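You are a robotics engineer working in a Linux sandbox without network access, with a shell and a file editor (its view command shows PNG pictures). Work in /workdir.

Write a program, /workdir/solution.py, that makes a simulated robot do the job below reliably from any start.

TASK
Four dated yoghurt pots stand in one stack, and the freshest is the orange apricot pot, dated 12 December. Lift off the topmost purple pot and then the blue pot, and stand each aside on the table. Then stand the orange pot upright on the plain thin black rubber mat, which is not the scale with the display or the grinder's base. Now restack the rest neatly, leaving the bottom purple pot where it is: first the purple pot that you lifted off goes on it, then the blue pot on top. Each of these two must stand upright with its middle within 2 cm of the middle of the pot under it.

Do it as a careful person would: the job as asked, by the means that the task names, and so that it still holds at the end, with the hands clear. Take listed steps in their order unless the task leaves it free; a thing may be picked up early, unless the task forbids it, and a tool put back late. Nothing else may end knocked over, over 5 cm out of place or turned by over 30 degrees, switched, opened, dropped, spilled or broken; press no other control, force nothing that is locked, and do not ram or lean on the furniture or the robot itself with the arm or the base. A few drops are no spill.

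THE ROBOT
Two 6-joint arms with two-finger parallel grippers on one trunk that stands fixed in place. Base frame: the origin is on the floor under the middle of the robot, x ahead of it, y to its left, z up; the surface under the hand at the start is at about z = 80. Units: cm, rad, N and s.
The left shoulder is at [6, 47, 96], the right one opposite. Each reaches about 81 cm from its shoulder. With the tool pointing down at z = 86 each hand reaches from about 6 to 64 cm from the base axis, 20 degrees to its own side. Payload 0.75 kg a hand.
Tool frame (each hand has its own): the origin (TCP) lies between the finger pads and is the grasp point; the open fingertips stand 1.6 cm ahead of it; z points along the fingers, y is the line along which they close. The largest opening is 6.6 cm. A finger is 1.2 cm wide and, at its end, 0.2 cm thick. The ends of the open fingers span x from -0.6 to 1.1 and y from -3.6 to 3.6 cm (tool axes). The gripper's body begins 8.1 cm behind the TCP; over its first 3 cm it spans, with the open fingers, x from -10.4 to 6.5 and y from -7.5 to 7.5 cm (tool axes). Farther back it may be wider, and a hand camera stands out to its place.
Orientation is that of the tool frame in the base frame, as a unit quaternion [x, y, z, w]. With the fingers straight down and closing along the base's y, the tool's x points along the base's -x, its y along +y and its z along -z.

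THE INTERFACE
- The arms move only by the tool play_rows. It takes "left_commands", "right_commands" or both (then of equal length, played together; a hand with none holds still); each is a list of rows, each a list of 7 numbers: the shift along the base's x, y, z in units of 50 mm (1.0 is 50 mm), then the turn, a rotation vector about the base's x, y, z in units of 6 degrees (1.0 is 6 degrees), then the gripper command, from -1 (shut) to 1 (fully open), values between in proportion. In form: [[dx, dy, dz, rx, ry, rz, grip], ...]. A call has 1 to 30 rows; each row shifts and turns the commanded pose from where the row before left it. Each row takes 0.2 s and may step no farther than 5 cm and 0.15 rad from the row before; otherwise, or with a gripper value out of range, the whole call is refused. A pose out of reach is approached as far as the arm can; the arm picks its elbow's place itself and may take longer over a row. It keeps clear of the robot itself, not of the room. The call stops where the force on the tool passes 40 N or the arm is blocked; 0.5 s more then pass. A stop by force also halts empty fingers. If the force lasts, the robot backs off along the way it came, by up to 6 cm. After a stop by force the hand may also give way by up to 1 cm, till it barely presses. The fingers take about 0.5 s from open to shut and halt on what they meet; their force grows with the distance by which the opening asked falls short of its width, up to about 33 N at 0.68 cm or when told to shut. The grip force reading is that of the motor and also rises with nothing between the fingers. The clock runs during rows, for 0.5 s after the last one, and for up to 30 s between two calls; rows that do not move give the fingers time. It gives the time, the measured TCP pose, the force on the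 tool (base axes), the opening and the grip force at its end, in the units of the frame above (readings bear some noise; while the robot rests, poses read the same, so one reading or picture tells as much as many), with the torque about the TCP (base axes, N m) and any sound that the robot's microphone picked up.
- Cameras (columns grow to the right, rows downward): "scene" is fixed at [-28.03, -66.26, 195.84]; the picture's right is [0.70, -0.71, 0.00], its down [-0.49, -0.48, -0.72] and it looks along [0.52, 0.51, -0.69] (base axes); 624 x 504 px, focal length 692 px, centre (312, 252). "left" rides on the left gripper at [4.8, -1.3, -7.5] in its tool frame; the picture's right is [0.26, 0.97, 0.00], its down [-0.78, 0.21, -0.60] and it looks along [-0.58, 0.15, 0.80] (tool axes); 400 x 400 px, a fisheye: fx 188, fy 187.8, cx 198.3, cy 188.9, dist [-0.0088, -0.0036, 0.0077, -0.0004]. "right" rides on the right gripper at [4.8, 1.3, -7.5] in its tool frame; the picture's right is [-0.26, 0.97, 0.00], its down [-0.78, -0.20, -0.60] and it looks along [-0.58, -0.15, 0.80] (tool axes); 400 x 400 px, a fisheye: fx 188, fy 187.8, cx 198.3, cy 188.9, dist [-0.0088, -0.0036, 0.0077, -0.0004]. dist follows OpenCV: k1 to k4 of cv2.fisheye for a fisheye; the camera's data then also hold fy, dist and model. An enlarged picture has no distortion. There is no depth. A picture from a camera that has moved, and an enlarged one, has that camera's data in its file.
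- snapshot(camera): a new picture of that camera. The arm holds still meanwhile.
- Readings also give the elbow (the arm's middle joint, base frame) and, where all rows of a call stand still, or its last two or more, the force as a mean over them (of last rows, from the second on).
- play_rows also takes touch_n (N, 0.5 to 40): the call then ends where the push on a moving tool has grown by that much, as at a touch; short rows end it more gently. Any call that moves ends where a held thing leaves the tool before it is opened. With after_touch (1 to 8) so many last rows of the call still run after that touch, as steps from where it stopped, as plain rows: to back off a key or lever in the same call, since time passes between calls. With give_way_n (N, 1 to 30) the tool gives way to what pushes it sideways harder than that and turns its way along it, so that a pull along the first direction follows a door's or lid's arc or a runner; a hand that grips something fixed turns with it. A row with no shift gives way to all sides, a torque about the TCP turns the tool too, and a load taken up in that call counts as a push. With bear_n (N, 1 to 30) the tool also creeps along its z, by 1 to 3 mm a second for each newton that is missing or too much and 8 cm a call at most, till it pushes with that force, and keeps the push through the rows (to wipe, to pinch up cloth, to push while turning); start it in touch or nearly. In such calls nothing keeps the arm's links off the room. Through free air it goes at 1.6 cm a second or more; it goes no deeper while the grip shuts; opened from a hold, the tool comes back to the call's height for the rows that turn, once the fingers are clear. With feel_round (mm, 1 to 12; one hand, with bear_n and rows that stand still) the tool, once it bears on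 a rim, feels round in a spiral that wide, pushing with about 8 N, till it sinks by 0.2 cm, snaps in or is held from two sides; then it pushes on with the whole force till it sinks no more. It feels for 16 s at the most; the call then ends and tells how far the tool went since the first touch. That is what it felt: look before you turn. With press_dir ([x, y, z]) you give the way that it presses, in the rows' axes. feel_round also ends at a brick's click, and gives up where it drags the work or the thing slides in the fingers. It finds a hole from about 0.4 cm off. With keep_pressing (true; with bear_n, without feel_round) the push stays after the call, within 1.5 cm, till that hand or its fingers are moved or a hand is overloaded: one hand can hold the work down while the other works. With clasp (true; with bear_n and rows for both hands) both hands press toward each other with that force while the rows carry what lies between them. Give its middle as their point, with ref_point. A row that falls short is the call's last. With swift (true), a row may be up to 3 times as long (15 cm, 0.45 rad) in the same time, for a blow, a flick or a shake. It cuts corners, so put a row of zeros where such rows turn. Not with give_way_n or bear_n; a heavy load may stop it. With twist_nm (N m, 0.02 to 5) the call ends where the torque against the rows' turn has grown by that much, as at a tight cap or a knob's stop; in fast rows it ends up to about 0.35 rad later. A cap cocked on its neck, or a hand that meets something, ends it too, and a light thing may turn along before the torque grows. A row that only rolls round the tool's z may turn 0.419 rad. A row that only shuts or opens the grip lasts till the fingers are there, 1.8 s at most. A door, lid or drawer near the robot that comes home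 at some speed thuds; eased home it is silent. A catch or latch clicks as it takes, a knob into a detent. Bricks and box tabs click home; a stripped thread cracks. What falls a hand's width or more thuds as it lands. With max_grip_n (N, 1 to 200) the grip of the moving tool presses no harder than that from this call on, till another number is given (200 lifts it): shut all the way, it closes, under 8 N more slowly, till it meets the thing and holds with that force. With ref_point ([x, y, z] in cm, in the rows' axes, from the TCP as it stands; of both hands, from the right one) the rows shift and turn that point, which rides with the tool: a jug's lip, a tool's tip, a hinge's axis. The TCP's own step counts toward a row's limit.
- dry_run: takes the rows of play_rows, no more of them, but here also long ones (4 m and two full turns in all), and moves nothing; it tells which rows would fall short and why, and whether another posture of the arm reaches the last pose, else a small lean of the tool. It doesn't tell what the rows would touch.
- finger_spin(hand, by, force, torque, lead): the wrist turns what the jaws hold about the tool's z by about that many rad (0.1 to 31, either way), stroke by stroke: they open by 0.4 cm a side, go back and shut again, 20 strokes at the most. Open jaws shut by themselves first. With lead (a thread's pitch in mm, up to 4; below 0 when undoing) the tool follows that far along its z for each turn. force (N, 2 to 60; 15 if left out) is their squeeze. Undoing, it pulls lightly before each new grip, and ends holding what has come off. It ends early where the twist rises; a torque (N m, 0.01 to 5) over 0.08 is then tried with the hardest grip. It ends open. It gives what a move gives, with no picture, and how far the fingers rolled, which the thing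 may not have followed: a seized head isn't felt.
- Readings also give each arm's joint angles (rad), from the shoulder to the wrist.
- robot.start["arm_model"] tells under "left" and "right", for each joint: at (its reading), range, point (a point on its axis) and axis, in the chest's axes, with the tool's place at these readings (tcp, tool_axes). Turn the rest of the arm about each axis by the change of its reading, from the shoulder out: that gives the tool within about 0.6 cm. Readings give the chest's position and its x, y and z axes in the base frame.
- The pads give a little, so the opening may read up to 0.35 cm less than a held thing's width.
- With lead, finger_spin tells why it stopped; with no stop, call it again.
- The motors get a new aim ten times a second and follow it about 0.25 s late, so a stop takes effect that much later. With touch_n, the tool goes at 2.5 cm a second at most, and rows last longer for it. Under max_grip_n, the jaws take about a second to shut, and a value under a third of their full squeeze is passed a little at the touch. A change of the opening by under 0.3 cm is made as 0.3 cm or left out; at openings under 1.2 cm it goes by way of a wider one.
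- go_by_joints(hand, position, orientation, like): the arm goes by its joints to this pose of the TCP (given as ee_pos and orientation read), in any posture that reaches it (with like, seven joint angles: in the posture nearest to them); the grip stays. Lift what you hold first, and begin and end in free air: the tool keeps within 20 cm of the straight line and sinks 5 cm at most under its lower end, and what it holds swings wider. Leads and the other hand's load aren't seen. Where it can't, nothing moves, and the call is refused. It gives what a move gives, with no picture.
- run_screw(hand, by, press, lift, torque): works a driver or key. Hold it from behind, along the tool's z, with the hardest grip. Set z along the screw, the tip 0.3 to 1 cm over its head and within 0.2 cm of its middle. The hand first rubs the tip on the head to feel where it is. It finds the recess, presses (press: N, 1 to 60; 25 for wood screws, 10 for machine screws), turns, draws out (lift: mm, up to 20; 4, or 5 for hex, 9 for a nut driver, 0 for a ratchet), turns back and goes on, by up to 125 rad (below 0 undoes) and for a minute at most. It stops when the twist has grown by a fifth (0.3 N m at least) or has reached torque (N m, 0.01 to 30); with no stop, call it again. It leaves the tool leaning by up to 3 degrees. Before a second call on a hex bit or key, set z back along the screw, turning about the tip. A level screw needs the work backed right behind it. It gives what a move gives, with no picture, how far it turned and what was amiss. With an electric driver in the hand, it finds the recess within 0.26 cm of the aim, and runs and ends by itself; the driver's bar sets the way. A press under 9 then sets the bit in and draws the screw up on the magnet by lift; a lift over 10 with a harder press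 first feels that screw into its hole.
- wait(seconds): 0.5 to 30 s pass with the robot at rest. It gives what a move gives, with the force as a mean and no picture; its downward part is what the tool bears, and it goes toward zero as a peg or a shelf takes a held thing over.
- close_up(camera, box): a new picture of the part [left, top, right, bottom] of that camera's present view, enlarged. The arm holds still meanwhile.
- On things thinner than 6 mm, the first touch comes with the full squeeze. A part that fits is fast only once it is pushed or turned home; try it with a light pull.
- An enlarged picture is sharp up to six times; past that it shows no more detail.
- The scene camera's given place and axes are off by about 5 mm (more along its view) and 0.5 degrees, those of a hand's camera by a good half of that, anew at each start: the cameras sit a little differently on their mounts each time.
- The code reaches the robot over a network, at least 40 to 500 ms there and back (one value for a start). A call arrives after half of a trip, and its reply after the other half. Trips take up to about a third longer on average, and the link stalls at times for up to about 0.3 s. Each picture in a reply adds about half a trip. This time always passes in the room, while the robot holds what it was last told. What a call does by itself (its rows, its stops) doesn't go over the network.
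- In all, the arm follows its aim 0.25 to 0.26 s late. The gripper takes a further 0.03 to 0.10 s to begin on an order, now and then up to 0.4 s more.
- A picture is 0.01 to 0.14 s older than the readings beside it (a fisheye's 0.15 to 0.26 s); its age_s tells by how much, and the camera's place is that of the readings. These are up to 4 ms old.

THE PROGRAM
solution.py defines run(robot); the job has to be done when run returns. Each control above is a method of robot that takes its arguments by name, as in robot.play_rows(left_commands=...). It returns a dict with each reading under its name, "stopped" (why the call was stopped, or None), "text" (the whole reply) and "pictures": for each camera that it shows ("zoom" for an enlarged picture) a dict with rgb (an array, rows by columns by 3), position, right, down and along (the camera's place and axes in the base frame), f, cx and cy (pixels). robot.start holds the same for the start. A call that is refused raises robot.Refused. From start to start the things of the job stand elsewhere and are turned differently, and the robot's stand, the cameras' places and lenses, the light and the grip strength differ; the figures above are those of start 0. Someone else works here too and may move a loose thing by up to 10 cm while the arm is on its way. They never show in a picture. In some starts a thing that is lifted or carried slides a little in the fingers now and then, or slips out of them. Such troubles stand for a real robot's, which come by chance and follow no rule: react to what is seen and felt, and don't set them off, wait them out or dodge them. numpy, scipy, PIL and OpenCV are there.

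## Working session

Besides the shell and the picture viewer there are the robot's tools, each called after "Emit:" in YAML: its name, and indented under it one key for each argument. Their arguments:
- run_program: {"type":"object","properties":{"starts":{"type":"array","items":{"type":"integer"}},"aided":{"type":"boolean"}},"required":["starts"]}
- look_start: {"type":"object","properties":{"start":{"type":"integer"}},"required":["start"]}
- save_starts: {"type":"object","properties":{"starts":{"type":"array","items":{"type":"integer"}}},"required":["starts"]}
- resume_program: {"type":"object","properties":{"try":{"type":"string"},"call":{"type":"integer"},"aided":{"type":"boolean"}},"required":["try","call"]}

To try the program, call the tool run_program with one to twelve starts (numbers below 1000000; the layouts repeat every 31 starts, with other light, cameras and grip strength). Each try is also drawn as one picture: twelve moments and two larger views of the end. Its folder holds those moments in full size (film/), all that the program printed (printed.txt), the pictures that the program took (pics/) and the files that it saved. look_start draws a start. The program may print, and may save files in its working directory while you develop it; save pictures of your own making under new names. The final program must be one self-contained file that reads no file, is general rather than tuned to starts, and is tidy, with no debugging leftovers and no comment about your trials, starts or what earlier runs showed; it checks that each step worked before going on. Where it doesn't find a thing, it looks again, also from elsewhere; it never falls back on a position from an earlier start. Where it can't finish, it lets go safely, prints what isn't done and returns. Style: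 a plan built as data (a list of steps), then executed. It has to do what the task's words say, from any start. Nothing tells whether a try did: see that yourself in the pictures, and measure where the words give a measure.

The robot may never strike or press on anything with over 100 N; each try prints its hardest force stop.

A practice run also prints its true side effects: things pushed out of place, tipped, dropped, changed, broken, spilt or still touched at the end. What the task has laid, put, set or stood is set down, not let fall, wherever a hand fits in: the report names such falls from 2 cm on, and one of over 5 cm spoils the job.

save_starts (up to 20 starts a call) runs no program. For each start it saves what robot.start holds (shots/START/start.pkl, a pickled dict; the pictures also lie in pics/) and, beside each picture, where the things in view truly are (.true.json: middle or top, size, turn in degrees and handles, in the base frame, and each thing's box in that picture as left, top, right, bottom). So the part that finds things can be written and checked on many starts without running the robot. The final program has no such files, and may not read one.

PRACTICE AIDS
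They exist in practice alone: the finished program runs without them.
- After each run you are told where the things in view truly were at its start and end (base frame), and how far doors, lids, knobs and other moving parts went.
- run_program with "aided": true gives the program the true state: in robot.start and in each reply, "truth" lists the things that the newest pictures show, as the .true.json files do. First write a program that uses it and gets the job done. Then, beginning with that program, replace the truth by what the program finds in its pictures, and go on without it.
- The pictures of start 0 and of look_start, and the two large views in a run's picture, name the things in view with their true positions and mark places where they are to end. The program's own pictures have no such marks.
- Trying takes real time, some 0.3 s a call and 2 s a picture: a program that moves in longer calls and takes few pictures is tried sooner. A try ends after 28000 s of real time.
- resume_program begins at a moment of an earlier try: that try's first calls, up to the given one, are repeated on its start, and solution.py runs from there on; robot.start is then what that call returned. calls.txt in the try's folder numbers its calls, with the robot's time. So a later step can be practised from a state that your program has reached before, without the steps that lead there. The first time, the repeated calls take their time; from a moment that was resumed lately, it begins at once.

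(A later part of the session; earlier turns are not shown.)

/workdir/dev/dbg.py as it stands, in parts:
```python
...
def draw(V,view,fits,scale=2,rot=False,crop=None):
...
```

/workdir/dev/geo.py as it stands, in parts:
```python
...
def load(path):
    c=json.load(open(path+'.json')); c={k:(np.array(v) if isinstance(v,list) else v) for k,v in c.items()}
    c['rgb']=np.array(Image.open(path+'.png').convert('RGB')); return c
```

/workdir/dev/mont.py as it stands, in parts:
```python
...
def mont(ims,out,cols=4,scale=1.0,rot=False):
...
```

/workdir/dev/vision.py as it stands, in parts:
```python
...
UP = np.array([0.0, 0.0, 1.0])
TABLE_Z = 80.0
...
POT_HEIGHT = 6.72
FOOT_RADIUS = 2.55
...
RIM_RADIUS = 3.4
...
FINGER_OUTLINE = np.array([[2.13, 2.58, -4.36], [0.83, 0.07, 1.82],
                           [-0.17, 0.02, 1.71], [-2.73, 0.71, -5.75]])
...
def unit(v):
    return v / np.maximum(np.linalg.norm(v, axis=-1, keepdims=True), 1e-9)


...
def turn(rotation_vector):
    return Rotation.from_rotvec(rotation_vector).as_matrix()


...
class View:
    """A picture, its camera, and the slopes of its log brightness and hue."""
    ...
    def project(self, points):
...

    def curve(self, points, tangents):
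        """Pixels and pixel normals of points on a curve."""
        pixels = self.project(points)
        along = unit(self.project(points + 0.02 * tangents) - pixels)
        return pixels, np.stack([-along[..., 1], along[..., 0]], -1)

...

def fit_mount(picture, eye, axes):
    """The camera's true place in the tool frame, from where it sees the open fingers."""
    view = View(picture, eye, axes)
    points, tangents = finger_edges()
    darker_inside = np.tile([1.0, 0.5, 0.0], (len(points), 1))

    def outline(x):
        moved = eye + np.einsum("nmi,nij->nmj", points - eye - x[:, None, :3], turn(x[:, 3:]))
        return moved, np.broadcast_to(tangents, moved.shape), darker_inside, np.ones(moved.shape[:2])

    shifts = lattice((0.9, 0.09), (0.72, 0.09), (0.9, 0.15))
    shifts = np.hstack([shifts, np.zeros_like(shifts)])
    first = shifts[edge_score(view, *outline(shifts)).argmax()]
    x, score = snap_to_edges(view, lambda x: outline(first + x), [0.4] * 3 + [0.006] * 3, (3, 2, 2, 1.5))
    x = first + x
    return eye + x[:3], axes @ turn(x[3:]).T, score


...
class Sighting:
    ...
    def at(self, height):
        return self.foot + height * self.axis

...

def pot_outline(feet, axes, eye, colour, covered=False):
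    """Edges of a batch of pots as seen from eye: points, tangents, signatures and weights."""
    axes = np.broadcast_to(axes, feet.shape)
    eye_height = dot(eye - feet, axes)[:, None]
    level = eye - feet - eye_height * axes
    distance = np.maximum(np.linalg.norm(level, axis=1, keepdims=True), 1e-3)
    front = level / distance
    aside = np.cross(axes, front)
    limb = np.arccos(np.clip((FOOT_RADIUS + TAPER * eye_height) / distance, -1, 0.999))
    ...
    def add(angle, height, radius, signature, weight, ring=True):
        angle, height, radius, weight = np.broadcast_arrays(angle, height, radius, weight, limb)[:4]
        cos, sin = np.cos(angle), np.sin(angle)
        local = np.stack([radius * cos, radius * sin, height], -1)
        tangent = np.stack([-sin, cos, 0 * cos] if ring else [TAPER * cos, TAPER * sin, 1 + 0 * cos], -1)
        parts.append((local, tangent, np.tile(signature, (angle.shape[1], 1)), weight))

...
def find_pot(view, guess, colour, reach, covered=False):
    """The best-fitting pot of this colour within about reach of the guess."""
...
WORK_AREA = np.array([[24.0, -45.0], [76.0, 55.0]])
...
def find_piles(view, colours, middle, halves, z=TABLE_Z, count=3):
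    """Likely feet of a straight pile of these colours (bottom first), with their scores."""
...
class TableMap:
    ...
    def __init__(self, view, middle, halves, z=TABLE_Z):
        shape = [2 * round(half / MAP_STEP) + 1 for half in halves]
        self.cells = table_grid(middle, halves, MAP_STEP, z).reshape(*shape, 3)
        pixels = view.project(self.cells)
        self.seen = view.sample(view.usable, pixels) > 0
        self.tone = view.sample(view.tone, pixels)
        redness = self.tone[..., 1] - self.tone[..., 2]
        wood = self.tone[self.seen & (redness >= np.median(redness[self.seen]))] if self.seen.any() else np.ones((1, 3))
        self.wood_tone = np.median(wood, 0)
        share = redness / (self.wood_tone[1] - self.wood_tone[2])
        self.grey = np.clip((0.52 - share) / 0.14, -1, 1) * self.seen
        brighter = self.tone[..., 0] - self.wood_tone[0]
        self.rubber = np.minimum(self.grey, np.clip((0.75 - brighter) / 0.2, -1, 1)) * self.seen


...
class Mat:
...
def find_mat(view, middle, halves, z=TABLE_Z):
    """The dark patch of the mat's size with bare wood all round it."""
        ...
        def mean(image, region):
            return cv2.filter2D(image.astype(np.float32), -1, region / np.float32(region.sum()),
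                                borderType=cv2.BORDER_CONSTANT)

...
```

View /tmp/a.png

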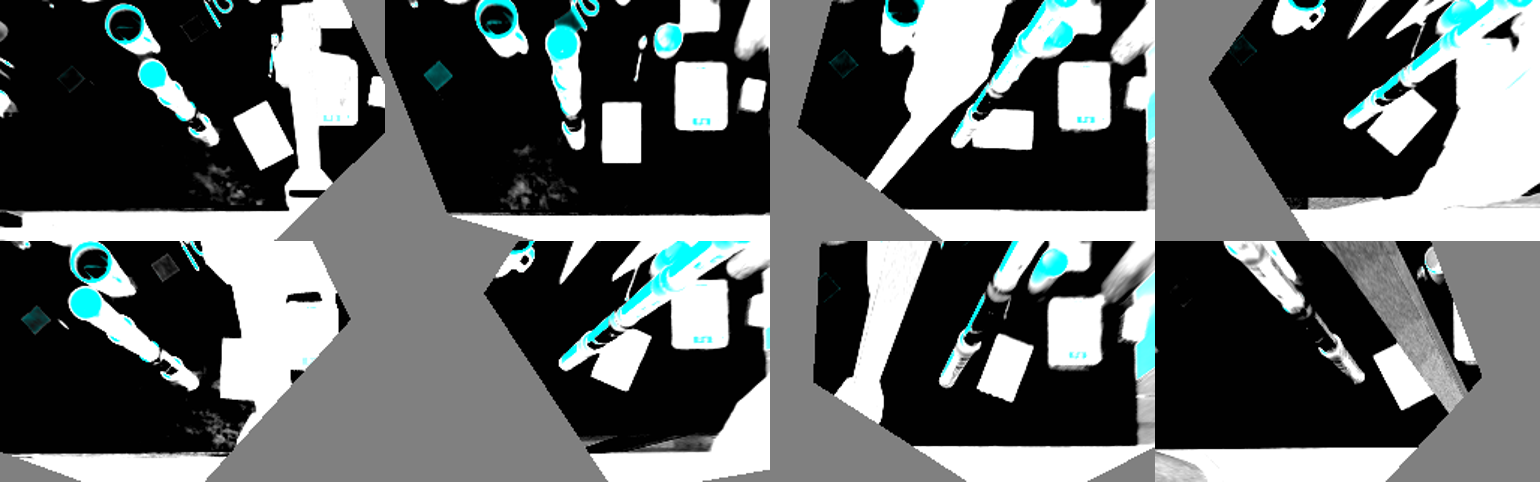

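```bash
cd /workdir; python3 - <<'E'
s=open('dev/vision.py').read()
s=s.replace('''    def curve(self''','''    def hide(self, points, margin=2):
        """Leave out what lies behind the convex hull of these points."""
        hull = cv2.convexHull(np.clip(self.project(points), -5000, 5000).round().astype(np.int32))
        cv2.fillConvexPoly(self.usable, hull, 0)
        cv2.polylines(self.usable, [hull], True, 0, 2 * margin + 1)

    def curve(self''')
s=s.replace('''def fit_mount(''','''def finger_hull(side, gap):
    """Points that enclose one finger at this opening (tool frame)."""
    corners = np.vstack([FINGER_OUTLINE, [[2.6, 3.4, -3.4], [2.6, 5.5, -6.0], [-2.0, 4.0, -7.5]]])
    corners = np.vstack([corners, (corners + np.roll(corners, 1, 0)) / 2])
    return (corners + [0, gap / 2, 0]) * [1, side, 1]


def fit_mount(''')
s=s.replace('''def pot_outline(''','''def pot_hull(pot):
    """Points round the foot and the rim of a pot."""
    angles = np.linspace(0, 2 * np.pi, 24, endpoint=False)
    ring = np.column_stack([np.cos(angles), np.sin(angles)]) @ np.linalg.svd(pot.axis[None])[2][1:]
    return np.vstack([pot.foot + FOOT_RADIUS * ring, pot.top + RIM_RADIUS * ring])


def pot_outline(''')
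s=s.replace('''        self.rubber =''','''        off_hue = np.linalg.norm(self.tone[..., 1:] - self.wood_tone[1:], axis=-1)
        self.wood = self.seen & (off_hue < 0.42 * np.linalg.norm(self.wood_tone[1:])) & (brighter < 0.7)
        self.rubber =''')
open('dev/vision.py','w').write(s)
E
cat > dev/control.py <<'E'


# ---------------------------------------------------------------- arms

class Trouble(Exception):
    """A step went wrong in a way that another attempt may mend."""


PITCH = math.radians(34)
GRIP_HEIGHT = 3.3
GRIP_LEAD = 0.3
GRIP_FORCE = 12.0
HELD_GAP = (4.6, 6.3)


def tool_frame(shoulder, pose):
    """Place and axes of the tool for a pose (azimuth, radius, z, pitch, roll) about the shoulder."""
    azimuth, radius, z, pitch, roll = pose
    ahead = np.array([math.cos(azimuth), math.sin(azimuth), 0.0])
    aside = np.cross(UP, ahead)
    along = math.cos(pitch) * ahead - math.sin(pitch) * UP
    axes = turn(roll * along) @ np.column_stack([np.cross(aside, along), aside, along])
    return np.array([*shoulder[:2], z]) + radius * ahead, axes


class Arm:
    """One arm, steered in the upright plane through its shoulder so that the wrist never flips."""

    def __init__(self, robot, side):
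        self.robot, self.side = robot, side
        self.reading = robot.start
        self.shoulder = np.add(robot.start["arm_model"][side]["point"][1], robot.start["chest position"])
        self.aim = self.pose()
        self.home = self.aim.copy()
        self.grip = 1.0
        self.up = UP
        self.held = None
        picture = robot.start["pictures"][side]
        place, axes = self.frame()
        self.eye, self.eye_axes, score = fit_mount(picture, (picture["position"] - place) @ axes,
                                                   View(picture).axes @ axes)

    def read(self, name):
        return self.reading[f"{self.side}_{name}"]

    def frame(self):
        return np.array(self.read("ee_pos")), Rotation.from_quat(self.read("orientation")).as_matrix()

    def polar(self, point):
        dx, dy = point[:2] - self.shoulder[:2]
        return np.array([math.atan2(dy, dx), math.hypot(dx, dy), point[2]])

    def pose(self):
        place, axes = self.frame()
        where = self.polar(place)
        ahead = np.array([math.cos(where[0]), math.sin(where[0]), 0.0])
        pitch = math.atan2(-axes[2, 2], axes[:, 2] @ ahead)
        level = tool_frame(self.shoulder, [*where, pitch, 0])[1]
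        return np.array([*where, pitch, math.atan2(-axes[:, 1] @ level[:, 0], axes[:, 1] @ level[:, 1])])

    def play(self, rows, **options):
        self.reading = self.robot.play_rows(**{f"{self.side}_commands": rows}, **options)
        if self.reading["stopped"]:
            self.aim = self.pose()
            raise Trouble(f"the {self.side} arm was stopped: {self.reading['stopped']}")

    def steer(self, *aims, speed=3.0):
        """Lead the commanded pose through these poses, easing in and out of each leg."""
        rows = []
        for aim in aims:
            span = aim - self.aim
            length = math.hypot(span[0] * max(aim[1], self.aim[1]), span[1], span[2])
            count = math.ceil(max(1.57 * length / speed, 1.57 * np.linalg.norm(span[[0, 3, 4]]) / 0.11, 1))
            shares = (1 - np.cos(np.linspace(0, np.pi, count + 1))) / 2
            frames = [tool_frame(self.shoulder, self.aim + share * span) for share in shares]
            for (p0, a0), (p1, a1) in zip(frames, frames[1:]):
                spin = Rotation.from_matrix(a1 @ a0.T).as_rotvec()
                rows.append([*((p1 - p0) / 5).tolist(), *(spin / math.radians(6)).tolist(), self.grip])
            self.aim = np.array(aim, float)
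        for i in range(0, len(rows), 30):
            self.play(rows[i:i + 30])

    def go(self, goal, within=(0.5, 0.6, 0.6), speed=3.0):
        """Bring the measured pose to the goal; the soft joints need the command to lead."""
        gain = np.ones(3)
        for attempt in range(8):
            before = self.pose()
            miss = goal[:3] - before[:3]
            off = np.abs(miss * [goal[1], 1, 1]) > within
            if attempt and not off.any():
                break
            aim = np.array([*(self.aim[:3] + miss * (gain * off if attempt else 1)), *goal[3:]])
            lead = np.array([1.2 / goal[1], 1.8, 3.0])
            aim[:3] = np.clip(aim[:3], goal[:3] - lead, goal[:3] + lead)
            self.steer(aim, speed=speed)
            stuck = np.abs(self.pose()[:3] - before[:3]) < 0.3 * np.abs(miss)
            gain = np.where(stuck & (np.abs(miss * [goal[1], 1, 1]) < np.multiply(within, 2)), 1.6, 1.0)
        note("go", attempt, (self.pose() - goal) * [goal[1], 1, 1, 57, 57], "lag", (self.pose() - self.aim)[:3] * [goal[1], 1, 1])

    def shifted(self, shift, pitch=None, roll=None):
        """The pose that the tool has after this shift (base axes)."""
        return np.array([*self.polar(self.frame()[0] + shift),
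                         self.aim[3] if pitch is None else pitch, self.aim[4] if roll is None else roll])

    def set_grip(self, grip):
        self.grip = grip
        self.play([[0.0] * 6 + [grip]] * 3, max_grip_n=GRIP_FORCE)

    def look(self):
        """A picture from the hand, with the fingers left out."""
        picture = self.robot.snapshot(camera=self.side)["pictures"][self.side]
        place, axes = self.frame()
        view = View(picture, place + axes @ self.eye, self.eye_axes @ axes.T)
        for side in (1, -1):
            view.hide(place + finger_hull(side, self.read("finger_gap")) @ axes.T)
        return view

    def level_wrist(self):
        """Pitch and roll to command so that the hand truly has the working pitch and no roll."""
        azimuth = self.aim[0]
        ahead = np.array([math.cos(azimuth), math.sin(azimuth), 0.0])
        return PITCH + self.up @ ahead, -(self.up @ np.cross(UP, ahead)) / math.cos(PITCH)

    def learn_up(self, pot):
        self.up = unit(self.up + 1.5 * pot.axis)


# ---------------------------------------------------------------- the job

@dataclass
class Pot:
    name: str
    colour: str
    foot: np.ndarray = None
    support: str = "table"


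@dataclass(frozen=True)
class Step:
    pot: str
    onto: str


STACK = [("bottom purple", "purple"), ("orange", "orange"), ("blue", "blue"), ("upper purple", "purple")]
PLAN = [
    Step("upper purple", onto="table"),
    Step("blue", onto="table"),
    Step("orange", onto="mat"),
    Step("upper purple", onto="bottom purple"),
    Step("blue", onto="upper purple"),
]
SURE = 0.36


class Job:
    def __init__(self, robot):
        self.robot = robot
        self.arms = {side: Arm(robot, side) for side in ("left", "right")}
        self.pots = {name: Pot(name, colour) for name, colour in STACK}
        self.mat = None

    def survey(self):
        view = View(self.robot.start["pictures"]["scene"])
        middle, halves = WORK_AREA.mean(0), np.ptp(WORK_AREA, axis=0) / 2
        pile = find_piles(view, [colour for _, colour in STACK], middle, halves)[0]
        support = "table"
        for level, pot in enumerate(self.pots.values()):
            pot.foot, pot.support, support = pile.at(level * POT_HEIGHT), support, pot.name
        self.mat = find_mat(view, middle, halves)

    def sight(self, arm, pot, reach, view=None, tag=""):
        view = view or arm.look()
        seen = find_pot(view, Sighting(pot.foot, arm.up), pot.colour, reach)
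        note("sight", tag, pot.name, "d", seen.foot - pot.foot, "at", seen.foot, "lean", np.degrees(seen.axis[:2]), seen.score, fit=(view, seen, pot.colour))
        if seen.score < SURE:
            raise Trouble(f"the {pot.name} pot is not where it was")
        pot.foot = seen.middle - arm.up * POT_HEIGHT / 2
        return seen

    def grip_pose(self, arm, pot, standoff, above=0.0):
        where = arm.polar(pot.foot + GRIP_HEIGHT * arm.up) + [0, -GRIP_LEAD - standoff, above]
        return np.array([*where, *arm.level_wrist()])

    def travel(self, arm, goal):
        now = arm.pose()
        near = min(now[1], goal[1])
        high = max(now[2], goal[2])
        arm.steer(np.array([now[0], near, high, *arm.aim[3:]]), np.array([goal[0], near, high, *goal[3:]]))
        arm.go(goal)

    def pick(self, arm, pot):
        self.travel(arm, self.grip_pose(arm, pot, 13, 1.5))
        arm.learn_up(self.sight(arm, pot, 4.0, tag="far"))
        arm.go(self.grip_pose(arm, pot, 6), (0.2, 0.5, 0.4), 2.0)
        arm.learn_up(self.sight(arm, pot, 1.5, tag="6"))
        for standoff in (2.8, 0.0):
            for _ in range(4):
                arm.go(self.grip_pose(arm, pot, standoff), (0.1, 0.25, 0.25), 1.0)
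                self.sight(arm, pot, 0.8, tag=str(standoff))
                goal = self.grip_pose(arm, pot, standoff)
                miss = (goal - arm.pose())[:3] * [goal[1], 1, 1]
                note("miss", miss)
                if (np.abs(miss) < (0.18, 0.4, 0.4)).all():
                    break
        arm.set_grip(-1.0)
        note("gap", arm.read("finger_gap"), arm.read("grip_force"))
        if not HELD_GAP[0] < arm.read("finger_gap") < HELD_GAP[1]:
            raise Trouble(f"the {pot.name} pot is not between the fingers")
        place, axes = arm.frame()
        arm.held = Sighting((pot.foot - place) @ axes, arm.up @ axes)
        arm.go(arm.shifted(2.5 * UP), (0.5, 0.6, 0.5), 1.0)
        self.sight_held(arm, pot)

    def sight_held(self, arm, pot):
        view = arm.look()
        place, axes = arm.frame()
        guess = Sighting(place + axes @ arm.held.foot, axes @ arm.held.axis)
        seen = find_pot(view, guess, pot.colour, 1.0)
        arm.held = Sighting((seen.foot - place) @ axes, seen.axis @ axes)
        note("held", seen.foot - guess.foot, "lean", np.degrees(seen.axis[:2] - arm.up[:2]), seen.score, "gap", arm.read("finger_gap"), fit=(view, seen, pot.colour))
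        view.hide(pot_hull(seen), 3)
        return view

    def hover_pose(self, arm, spot, above, back=0.0):
        """The pose that holds the pot's foot this far above and short of a spot."""
        pitch, roll = arm.level_wrist()
        where = arm.polar(spot) + [0, -back, above]
        place, axes = tool_frame(arm.shoulder, [*where, pitch, roll])
        return np.array([*arm.polar(place - axes @ arm.held.foot), pitch, roll])

    def touch_down(self, arm, spot):
        arm.go(self.hover_pose(arm, spot, 1.0), (0.15, 0.25, 0.3), 1.0)
        floor = self.hover_pose(arm, spot, 0.0)[2]
        for _ in range(12):
            arm.steer(arm.aim - [0, 0, 0.3, 0, 0])
            note("down", arm.pose()[2] - floor, "lag", (arm.pose() - arm.aim)[:3] * [50, 1, 1], "F", np.array(arm.read("contact_force")))
            if arm.pose()[2] - arm.aim[2] > 1.0:
                break
        arm.steer(arm.aim + [0, 0, 0.6, 0, 0])

    def release(self, arm, pot):
        place, axes = arm.frame()
        pot.foot = place + axes @ arm.held.foot
        arm.set_grip(1.0)
        arm.held = None
        note("opened", arm.pose() - arm.aim)
        arm.go(arm.pose() * [1, 1, 1, 0, 0] + [0, -7, 0.3, *arm.aim[3:]], (0.6, 1.0, 0.8), 1.2)
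        self.sight(arm, pot, 1.5, tag="placed")
        arm.steer(arm.aim + [0, -5, 3, 0, 0])

    def free_spot(self, arm):
        base = arm.polar(self.pots["bottom purple"].foot)
        taken = sum(pot.support == "table" for pot in self.pots.values())
        return tool_frame(arm.shoulder, [base[0] + 0.28 * taken, 50 - 3 * taken, TABLE_Z, 0, 0])[0]

    def move_pot(self, step):
        pot = self.pots[step.pot]
        arm = self.arms["right" if step.onto == "mat" else "left"]
        self.pick(arm, pot)
        if step.onto == "table":
            spot = self.free_spot(arm)
            goal = self.hover_pose(arm, spot, 3.0)
            arm.steer(np.array([goal[0], goal[1], *arm.aim[2:]]))
            arm.go(goal)
            self.sight_held(arm, pot)
        elif step.onto == "mat":
            goal = self.hover_pose(arm, self.mat.middle, 9.0, 6.0)
            arm.go(goal)
            view = self.sight_held(arm, pot)
            mat = find_mat(view, self.mat.middle, (12, 12))
            note("mat", mat.middle, mat.score, self.mat.middle, fit=(view, None, None))
            spot = self.mat.middle
            arm.go(self.hover_pose(arm, spot, 3.0))
            self.sight_held(arm, pot)
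        else:
            under = self.pots[step.onto]
            goal = self.hover_pose(arm, under.foot + POT_HEIGHT * UP, 3.0, 4.0)
            arm.go(np.array([*arm.pose()[:2], goal[2], *goal[3:]]))
            arm.go(goal)
            self.sight(arm, under, 2.5, self.sight_held(arm, pot), "under")
            arm.go(self.hover_pose(arm, under.foot + POT_HEIGHT * arm.up, 1.6), (0.2, 0.3, 0.3), 1.2)
            self.sight(arm, under, 1.0, self.sight_held(arm, pot), "under2")
            spot = under.foot + POT_HEIGHT * arm.up
        self.touch_down(arm, spot)
        self.release(arm, pot)
        pot.support = step.onto
        if step.onto == "mat" or (step.pot == "blue"):
            self.travel(arm, arm.home)


def run(robot):
    job = Job(robot)
    job.survey()
    try:
        for step in PLAN:
            note("STEP", step)
            job.move_pot(step)
    except Trouble as trouble:
        print("not done:", trouble)
E
cat > dev/harness.py <<'E'


import pickle as _pickle, traceback as _tb, time as _time
_LOG=[]; _TXT=[]; _STATE={'n':0,'truth':None,'clock':0}
np.set_printoptions(precision=2,suppress=True,linewidth=200)
def note(*a,fit=None):
    line=' '.join(('%.2f'%x if isinstance(x,float) else str(x)) for x in a)
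    if fit is not None:
        v=fit[0]; _LOG.append(dict(n=_STATE['n'],line=line,picture=v.picture,eye=v.eye,axes=v.axes,usable=np.packbits(v.usable),fit=None if fit[1] is None else (fit[1].foot,fit[1].axis,fit[1].score),colour=fit[2],truth=_STATE['truth'],extra=fit[3:]))
        line='#%d '%(len(_LOG)-1)+line
    _TXT.append('[%d %.0fs] '%(_STATE['n'],_STATE['clock'])+line)
class _Spy:
    def __init__(s,r): s._r=r; s.start=r.start; s.Refused=r.Refused; s._pots={}
    def __getattr__(s,k):
        f=getattr(s._r,k)
        def g(**kw):
            _STATE['n']+=1; r=f(**kw); _STATE['clock']=r.get('clock',_STATE['clock'])
            if r.get('stopped'): note('STOPPED',r['stopped'])
            ex=[l for l in r['text'].split('\n') if k=='play_rows' and not l.startswith(('clock','left_','right_','chest','left joints','right joints'))]
            if ex: note('TEXT',ex)
            if r.get('truth') is not None:
                _STATE['truth']=t=[(x['name'][:3],x['centre'],x.get('tilt'),x.get('yaw')) for x in r['truth'] if x['name'] in('yoghurt pot','tamping mat')]
                if r['pictures']: note('   truth',' '.join('%s%s/%s'%(a[0],str(b).replace(' ',''),c) for a,b,c,d in sorted(t,key=lambda q:(q[0],-q[1][2]))))
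            return r
        return g
_run=run
def run(robot):
    try: _run(_Spy(robot))
    except Exception: note(_tb.format_exc()); print(_tb.format_exc()[-400:])
    _pickle.dump(_LOG,open('log.pkl','wb')); open('notes.txt','w').write('\n'.join(_TXT)+'\n')
E
cat > dev/build.sh <<'E'
cd /workdir; cat dev/vision.py dev/control.py dev/harness.py > solution.py; python3 -c "import solution"
E
sh dev/build.sh
```

```text
(no output)
```

Emit:
run_program:
  starts: [3]
  aided: true

```text
start 3: the program ran to its end; ended at 375 s after 252 calls; force stops 0; side effects: none; picture: runs/006_start3/film.png
truly, at the start (base frame, cm): yoghurt pot middle [44.0, 0.0, 103.5], turned -90.0 degrees; yoghurt pot middle [44.0, 0.0, 96.8], turned -90.0 degrees; yoghurt pot middle [44.0, 0.0, 90.1], turned -90.0 degrees; tamping mat middle [46.1, -19.7, 80.3], turned 5.0 degrees; yoghurt pot middle [44.0, 0.0, 83.4], turned -90.0 degrees; kitchen scale tare button middle [49.4, -46.5, 81.9], slid to -0.0 (shut 0.0, open 0.2); basket box lid middle [59.0, 41.1, 86.4], turned to -0.0 degrees (shut 0.0, open 150.0); espresso cup middle [52.5, 66.0, 82.8], turned 180.0 degrees; basket box middle [59.4, 41.4, 83.2], turned 132.0 degrees; sponge middle [57.0, -57.0, 81.6]; kitchen scale middle [58.0, -41.0, 80.9], turned -90.0 degrees
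truly, at the end (base frame, cm): yoghurt pot middle [44.1, -0.2, 90.1], turned -90.0 degrees; yoghurt pot middle [44.2, -0.6, 96.8], turned -90.0 degrees; yoghurt pot middle [47.0, -19.3, 84.0], turned -107.0 degrees; tamping mat middle [46.1, -19.7, 80.3], turned 5.0 degrees; yoghurt pot middle [44.0, 0.0, 83.4], turned -90.0 degrees; kitchen scale tare button middle [49.4, -46.5, 81.9], slid to -0.0 (shut 0.0, open 0.2); kitchen scale middle [58.0, -41.0, 80.9], turned -90.0 degrees; sponge middle [57.0, -57.0, 81.6]; basket box lid middle [59.0, 41.1, 86.4], turned to -0.0 degrees (shut 0.0, open 150.0); sugar bowl middle [74.0, -29.5, 82.0], turned -90.0 degrees; espresso cup middle [52.5, 66.0, 82.8], turned 180.0 degrees; basket box middle [59.4, 41.4, 83.2], turned 132.0 degrees; teaspoon middle [71.5, -21.0, 80.7], turned -10.0 degrees
truly, parts that move: kitchen scale tare button slides from 0 (shut) to 2 (open) mm: -0 at the start, -0 to -0 on the way, -0 at the end; basket box lid turns from 0 (shut) to 150 (open) degrees: -0 at the start, -0 to -0 on the way, -0 at the end; tamper box lid turns from 0 (shut) to 150 (open) degrees: -0 at the start, -0 to -0 on the way, -0 at the end
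```

```bash
cd /workdir; grep -v "truth" runs/006_start3/notes.txt | cut -c1-150 | sed -n '1,48p'; echo ...;  grep -v "truth" runs/006_start3/notes.txt | cut -c1-150 | tail -42
```

```text
[0 0s] STEP Step(pot='upper purple', onto='table')
[2 10s] go 1 [-0.14 -0.53 -0.6   0.57  0.01] lag [-0.01 -0.41 -0.67]
[3 10s] #0 sight far upper purple d [ 0.41 -0.07 -0.76] at [44.61  0.84 99.4 ] lean [1.01 1.2 ] 0.61
[5 14s] go 2 [0.03 0.04 0.15 0.42 0.01] lag [-0.25 -0.36 -0.52]
[6 14s] #1 sight 6 upper purple d [-0.03 -0.31  0.13] at [44.64  0.6  99.53] lean [2.63 1.34] 0.64
[12 23s] go 6 [ 0.05  0.18 -0.04  0.26  0.26] lag [-0.34 -0.19 -0.56]
[13 23s] #2 sight 2.8 upper purple d [-0.26 -0.07  0.04] at [44.49  0.57 99.57] lean [3.4  0.27] 0.63
[13 23s] miss [-0.24 -0.2   0.08]
[16 27s] go 3 [ 0.    0.18 -0.16  0.4  -0.06] lag [ 0.12 -0.01 -0.72]
[17 27s] #3 sight 2.8 upper purple d [-0.01  0.03  0.01] at [44.58  0.55 99.57] lean [2.98 0.84] 0.64
[17 27s] miss [ 0.05 -0.15  0.17]
[20 31s] go 3 [ 0.04  0.04 -0.02  0.47  0.04] lag [-0.27 -0.26 -0.74]
[21 31s] #4 sight 0.0 upper purple d [-0.19 -0.07  0.05] at [44.45  0.46 99.62] lean [3.16 0.49] 0.62
[21 31s] miss [-0.19 -0.03  0.07]
[24 35s] go 3 [-0.07  0.1   0.1   0.33 -0.06] lag [ 0.1  -0.17 -0.64]
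[25 35s] #5 sight 0.0 upper purple d [-0.13  0.06  0.  ] at [44.4   0.49 99.63] lean [3.75 0.65] 0.61
[25 35s] miss [ 0.08 -0.13 -0.1 ]
[26 38s] gap 5.58 9.40
[29 42s] go 3 [-0.17  0.3  -0.02  2.45  0.16] lag [-0.18  0.15 -2.87]
[30 42s] #6 held [-0.24 -0.09 -0.02] lean [ 3.05 -2.58] 0.69 gap 5.58
[33 51s] go 2 [ 0.13 -0.37  0.07  0.02  0.33] lag [-0.16 -0.25  0.21]
[34 51s] #7 held [0.02 0.02 0.  ] lean [0.93 0.13] 0.64 gap 5.58
[36 54s] go 2 [ 0.08  0.22 -0.26  0.68 -0.03] lag [-0.08 -0.77 -0.64]
[37 56s] down 0.67 lag [-0.07 -0.73 -0.41] F [-9.2  6.5  5.2]
[38 57s] down 0.35 lag [-0.08 -0.67 -0.43] F [-9.   5.9  6. ]
[39 58s] down 0.14 lag [-0.07 -0.64 -0.34] F [-8.2  4.   6.4]
[40 59s] down -0.12 lag [-0.1  -0.62 -0.3 ] F [-7.8  3.5  5.9]
[41 60s] down -0.41 lag [-0.09 -0.6  -0.29] F [-8.6  4.8  6.3]
[42 61s] down -0.41 lag [-0.1  -0.44  0.01] F [-9.7  5.1  8.5]
[43 62s] down -0.43 lag [-0.08 -0.29  0.29] F [-10.4   6.1  11.1]
[44 63s] down -0.51 lag [-0.08 -0.19  0.51] F [-9.8  6.6 13.5]
[45 65s] down -0.74 lag [-0.07 -0.07  0.58] F [-9.7  5.9 10.4]
[46 66s] down -1.05 lag [-0.05 -0.02  0.57] F [-7.8  5.2 12.5]
[47 67s] down -1.09 lag [-0.02  0.05  0.83] F [-3.5  1.8 12.6]
[48 68s] down -1.38 lag [-0.03  0.08  0.84] F [-4.   3.1 12.6]
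[50 71s] opened [-0.   -0.16 -0.17 -0.    0.  ]
[51 74s] go 1 [ 0.07 -0.05 -0.52  0.81 -0.08] lag [ 0.04 -0.22 -0.69]
[52 74s] #8 sight placed upper purple d [0.12 0.41 1.08] at [45.83 20.47 79.47] lean [1.82 1.27] 0.63
[53 76s] STEP Step(pot='blue', onto='table')
[55 82s] go 1 [ 0.04  0.08  0.57  0.05 -0.1 ] lag [ 0.1  -0.46 -0.26]
[56 82s] #9 sight far blue d [ 0.42  0.09 -0.71] at [44.62  1.   92.73] lean [1.48 1.75] 0.60
[60 88s] go 4 [-0.1   0.07 -0.26  0.42  0.12] lag [ 0.14 -0.39 -0.51]
[61 88s] #10 sight 6 blue d [ 0.05 -0.39  0.04] at [44.65  0.64 92.77] lean [2.77 0.94] 0.64
[62 90s] go 1 [-0.07 -0.08 -0.02  0.37 -0.13] lag [ 0.08 -0.47 -0.54]
[63 90s] #11 sight 2.8 blue d [-0.01  0.07  0.12] at [44.71  0.68 92.88] lean [2.84 0.57] 0.62
[63 90s] miss [0.11 0.07 0.14]
[71 101s] go 7 [-0.13  0.14  0.04  0.49 -0.18] lag [ 0.08 -0.33 -0.5 ]
[72 101s] #12 sight 0.0 blue d [-0.18 -0.05  0.04] at [44.56  0.6  92.93] lean [3.27 0.22] 0.57
...
[203 297s] go 2 [-0.07 -0.45 -0.22  1.88 -0.07] lag [ 0.08 -0.52 -2.05]
[204 297s] #35 sight placed upper purple d [ 0.12  0.38 -0.01] at [44.97  0.68 86.05] lean [2.57 0.74] 0.57
[205 299s] STEP Step(pot='blue', onto='upper purple')
[207 306s] go 1 [ 0.14  0.18  0.37 -0.73  0.42] lag [0.14 0.03 0.34]
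[208 306s] #36 sight far blue d [-0.81  0.31 -0.11] at [47.82 33.76 79.31] lean [2.9  0.75] 0.49
[210 310s] go 2 [-0.04 -0.05 -0.29  0.15  0.24] lag [-0.14 -0.68  0.05]
[211 310s] #37 sight 6 blue d [ 0.58 -0.32  0.22] at [48.44 33.45 79.53] lean [2.21 1.42] 0.50
[212 313s] go 1 [ 0.05  0.01 -0.03  0.24  0.41] lag [-0.1  -0.67  0.01]
[213 313s] #38 sight 2.8 blue d [-0.05 -0.26  0.05] at [48.37 33.22 79.58] lean [2.33 1.5 ] 0.59
[213 313s] miss [-0.28  0.02  0.09]
[215 316s] go 2 [-0.04  0.06 -0.15  0.08 -0.25] lag [ 0.13 -0.61 -0.13]
[216 316s] #39 sight 2.8 blue d [ 0.02 -0.01 -0.03] at [48.38 33.24 79.55] lean [2.22 2.  ] 0.60
[216 316s] miss [ 0.08 -0.06  0.11]
[218 319s] go 2 [-0.07 -0.01 -0.01  0.22  0.39] lag [-0.11 -0.62 -0.15]
[219 319s] #40 sight 0.0 blue d [-0.02 -0.22  0.1 ] at [48.35 33.06 79.65] lean [2.24 2.04] 0.60
[219 319s] miss [-0.1   0.03  0.11]
[220 322s] gap 5.54 10.00
[222 325s] go 2 [-0.04 -0.35 -0.29  2.29  0.08] lag [ 0.02 -0.9  -1.96]
[223 325s] #41 held [0.11 0.24 0.  ] lean [1.16 0.05] 0.60 gap 5.54
[224 329s] go 1 [ 0.07  0.28 -0.05  2.45  0.15] lag [ 0.08 -0.61 -2.01]
[227 336s] go 3 [-0.03  0.35 -0.1   0.42 -0.22] lag [ 0.07 -0.26 -0.25]
[228 336s] #42 held [0.06 0.02 0.01] lean [-0.7  -0.46] 0.63 gap 5.54
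[228 336s] #43 sight under upper purple d [-0.69 -0.36  0.32] at [44.29  0.32 86.37] lean [1.55 1.62] 0.64
[230 340s] go 2 [ 0.01  0.11  0.02  0.96 -0.05] lag [ 0.09 -0.58 -1.06]
[231 340s] #44 held [-0.18  0.07 -0.08] lean [ 0.5  -0.28] 0.58 gap 5.54
[231 340s] #45 sight under2 upper purple d [-0.03 -0.03 -0.15] at [44.21  0.32 86.22] lean [2.58 0.63] 0.69
[232 342s] go 1 [-0.05  0.09  0.11  1.12 -0.04] lag [ 0.05 -0.5  -0.95]
[233 343s] down 1.15 lag [ 0.06 -0.42 -0.61] F [-4.   5.2  3.2]
[234 344s] down 0.92 lag [ 0.05 -0.3  -0.54] F [0.  1.  4.4]
[235 345s] down 0.60 lag [ 0.04 -0.21 -0.56] F [0.4 0.8 4. ]
[236 346s] down 0.41 lag [ 0.02 -0.17 -0.45] F [ 2.8 -1.1  5.1]
[237 347s] down 0.08 lag [ 0.   -0.3  -0.48] F [ 2.9 -2.4  4.4]
[238 348s] down -0.06 lag [-0.02 -0.22 -0.32] F [ 0.4 -0.8  5.4]
[239 349s] down -0.11 lag [-0.02 -0.2  -0.07] F [ 3.8 -4.1  6.9]
[240 350s] down -0.12 lag [-0.   -0.18  0.22] F [-1.6 -0.5  7.3]
[241 352s] down -0.14 lag [-0.02 -0.1   0.5 ] F [ 0.9 -2.7 10.2]
[242 353s] down -0.14 lag [-0.01 -0.03  0.8 ] F [-2.5  3.3  8.1]
[243 354s] down -0.20 lag [-0.02  0.09  1.04] F [-2.   2.4 10. ]
[245 358s] opened [-0.   -0.03 -0.06 -0.01  0.  ]
[247 362s] go 2 [ 0.08 -0.54 -0.59  2.28  0.09] lag [ 0.06 -0.57 -2.46]
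[248 362s] #46 sight placed blue d [0.12 0.25 0.23] at [44.93  0.14 92.78] lean [2.89 0.94] 0.64
[252 374s] go 1 [-0.   -0.02  0.02 -0.11 -0.11] lag [-0.07 -0.31 -0.18]
```

View /workdir/runs/006_start3/film.png

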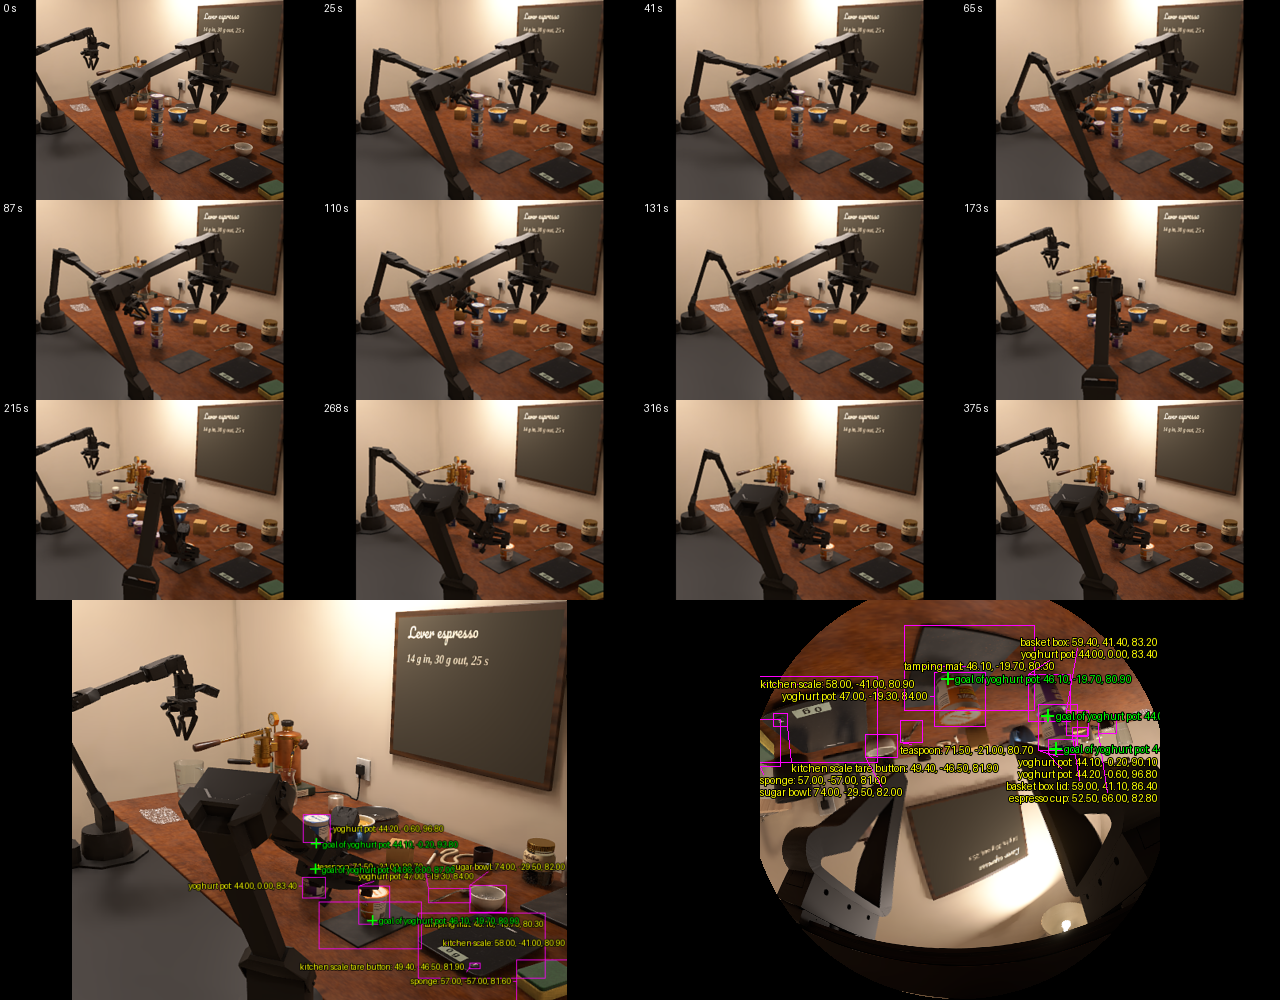

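```bash
cd /workdir; grep -n "" runs/006_start3/notes.txt | sed -n '/onto=.mat/,/onto=.bottom/p' | grep -v "down\|miss" | cut -c1-170 | tail -22; ls -l --time-style=full-iso runs/006_start3 runs/006_start3/pics | awk '{print $7,$9}' | sed -n '1,16p;100,104p'
```

```text
101:[121 180s] #19 sight 0.0 orange d [-0.01 -0.08  0.  ] at [43.5   0.62 86.67] lean [-0.04  1.55] 0.67
103:[122 183s] gap 5.58 9.70
104:[126 189s] go 4 [-0.37 -0.19 -0.41  3.12  0.09] lag [-0.06 -0.65 -3.41]
105:[127 189s]    truth t[46.1,-19.7,80.3]/0 y[44.0,-0.2,92.2]/1 y[45.1,19.3,83.4]/0 y[48.0,32.4,83.4]/0 y[44.0,0.0,83.4]/0
106:[127 189s] #20 held [-0.01  0.04  0.01] lean [1.25 1.61] 0.63 gap 5.58
107:[130 195s] go 3 [ 0.1   0.43  0.14 -0.05 -0.1 ] lag [ 0.06 -0.22  0.21]
108:[131 195s]    truth t[46.1,-19.7,80.3]/0 y[42.0,-22.3,93.3]/2 y[45.1,19.3,83.4]/0 y[48.0,32.4,83.4]/0 y[44.0,0.0,83.4]/0
109:[131 195s] #21 held [-0.01 -0.02 -0.01] lean [-0.88 -0.01] 0.64 gap 5.58
110:[131 195s] #22 mat [ 46.  -19.   80.6] 0.62 [ 46.5 -18.5  80.6]
111:[134 200s] go 3 [ 0.04 -0.56 -0.47  2.43  0.05] lag [ 0.1  -0.78 -2.18]
112:[135 200s]    truth t[46.1,-19.7,80.3]/0 y[46.3,-19.6,86.7]/0 y[45.1,19.3,83.4]/0 y[48.0,32.4,83.4]/0 y[44.0,0.0,83.4]/0
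113:[135 200s] #23 held [-0.  0.  0.] lean [1.04 1.11] 0.66 gap 5.58
114:[138 205s] go 3 [ 0.02  0.21  0.14  0.45 -0.16] lag [ 0.13 -0.19 -0.37]
127:[152 222s] opened [ 0.    0.01 -0.11 -0.01  0.01]
128:[153 225s] go 1 [-0.01 -0.17 -0.3   0.17  0.7 ] lag [ 0.06 -0.15 -0.41]
129:[154 225s]    truth t[46.1,-19.7,80.3]/0 y[47.0,-19.3,84.0]/0 y[45.1,19.3,83.4]/0 y[48.0,32.4,83.4]/0 y[44.0,0.0,83.4]/0
130:[154 225s] #24 sight placed orange d [-0.4   0.07  1.28] at [ 46.53 -18.09  80.41] lean [-1.18  0.33] 0.62
131:[156 230s] TEXT ["right hand out of reach, approached as far as the arm can: row 8 (row 8: the arm can't take that pose from this posture; short by 1.5 cm and 0.0 rad
132:[157 231s] TEXT ["right hand out of reach, approached as far as the arm can: row 1 (row 1: the arm can't take that pose from this posture; short by 0.9 cm and 0.07 ra
133:[158 232s] TEXT ["right hand out of reach, approached as far as the arm can: row 1 (row 1: the arm can't take that pose from this posture; short by 1.6 cm and 0.017 r
134:[165 240s] go 7 [ 14.88   7.98 -19.52 -55.    -0.78] lag [ 16.08   9.78 -22.52]
135:[165 240s] STEP Step(pot='upper purple', onto='bottom purple')
 
 
00:00:00.000000000 calls.txt
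08:09:00.293957667 film
00:00:00.000000000 film.png
08:08:37.641956711 log.pkl
08:08:37.646027188 notes.txt
08:08:20.139203507 pics
07:57:51.147728377 printed.txt
07:57:50.657427247 solution.py
 
 
 
00:00:00.000000000 000_left.json
00:00:00.000000000 000_left.png
00:00:00.000000000 000_right.json
00:00:00.000000000 269_left.json
00:00:00.000000000 269_left.png
00:00:00.000000000 287_left.json
00:00:00.000000000 287_left.png
```

```bash
cd /workdir; grep TEXT runs/006_start3/notes.txt | cut -c1-420; sed -n 150,172p runs/006_start3/calls.txt; python3 - <<'E'
import pickle,numpy as np
L=pickle.load(open('runs/006_start3/log.pkl','rb'))
import sys; sys.path.insert(0,'dev')
import vision as V; from dbg import *
def view(l):
    v=V.View(l['picture'],l['eye'],l['axes']); v.usable=np.unpackbits(l['usable'])[:v.usable.size].reshape(v.usable.shape); return v
ims=[]
for i in (4,7,22,42,45,36):
    l=L[i]; v=view(l); v.rgb=v.rgb.copy(); v.rgb[...,2]=np.where(v.usable>0,v.rgb[...,2],np.maximum(v.rgb[...,2],45))
    ims.append(draw(V,v,[(V.Sighting(*l['fit']),l['colour'],False)] if l['fit'] else [],1.3,True))
mont(ims,'/tmp/a.png',3)
E
```

```text
[156 230s] TEXT ["right hand out of reach, approached as far as the arm can: row 8 (row 8: the arm can't take that pose from this posture; short by 1.5 cm and 0.0 rad)"]
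[157 231s] TEXT ["right hand out of reach, approached as far as the arm can: row 1 (row 1: the arm can't take that pose from this posture; short by 0.9 cm and 0.07 rad)"]
[158 232s] TEXT ["right hand out of reach, approached as far as the arm can: row 1 (row 1: the arm can't take that pose from this posture; short by 1.6 cm and 0.017 rad)"]
150 219.4 s play_rows
151 220.5 s play_rows
152 222.2 s play_rows
153 225.2 s play_rows
154 225.5 s snapshot
155 227.5 s play_rows
156 230.1 s play_rows
157 231.1 s play_rows
158 232.2 s play_rows
159 233.3 s play_rows
160 234.4 s play_rows
161 235.5 s play_rows
162 236.6 s play_rows
163 237.7 s play_rows
164 238.8 s play_rows
165 239.8 s play_rows
166 244.1 s play_rows
167 248.6 s play_rows
168 249.7 s play_rows
169 250.0 s snapshot
170 252.6 s play_rows
171 252.9 s snapshot
172 255.1 s play_rows
```

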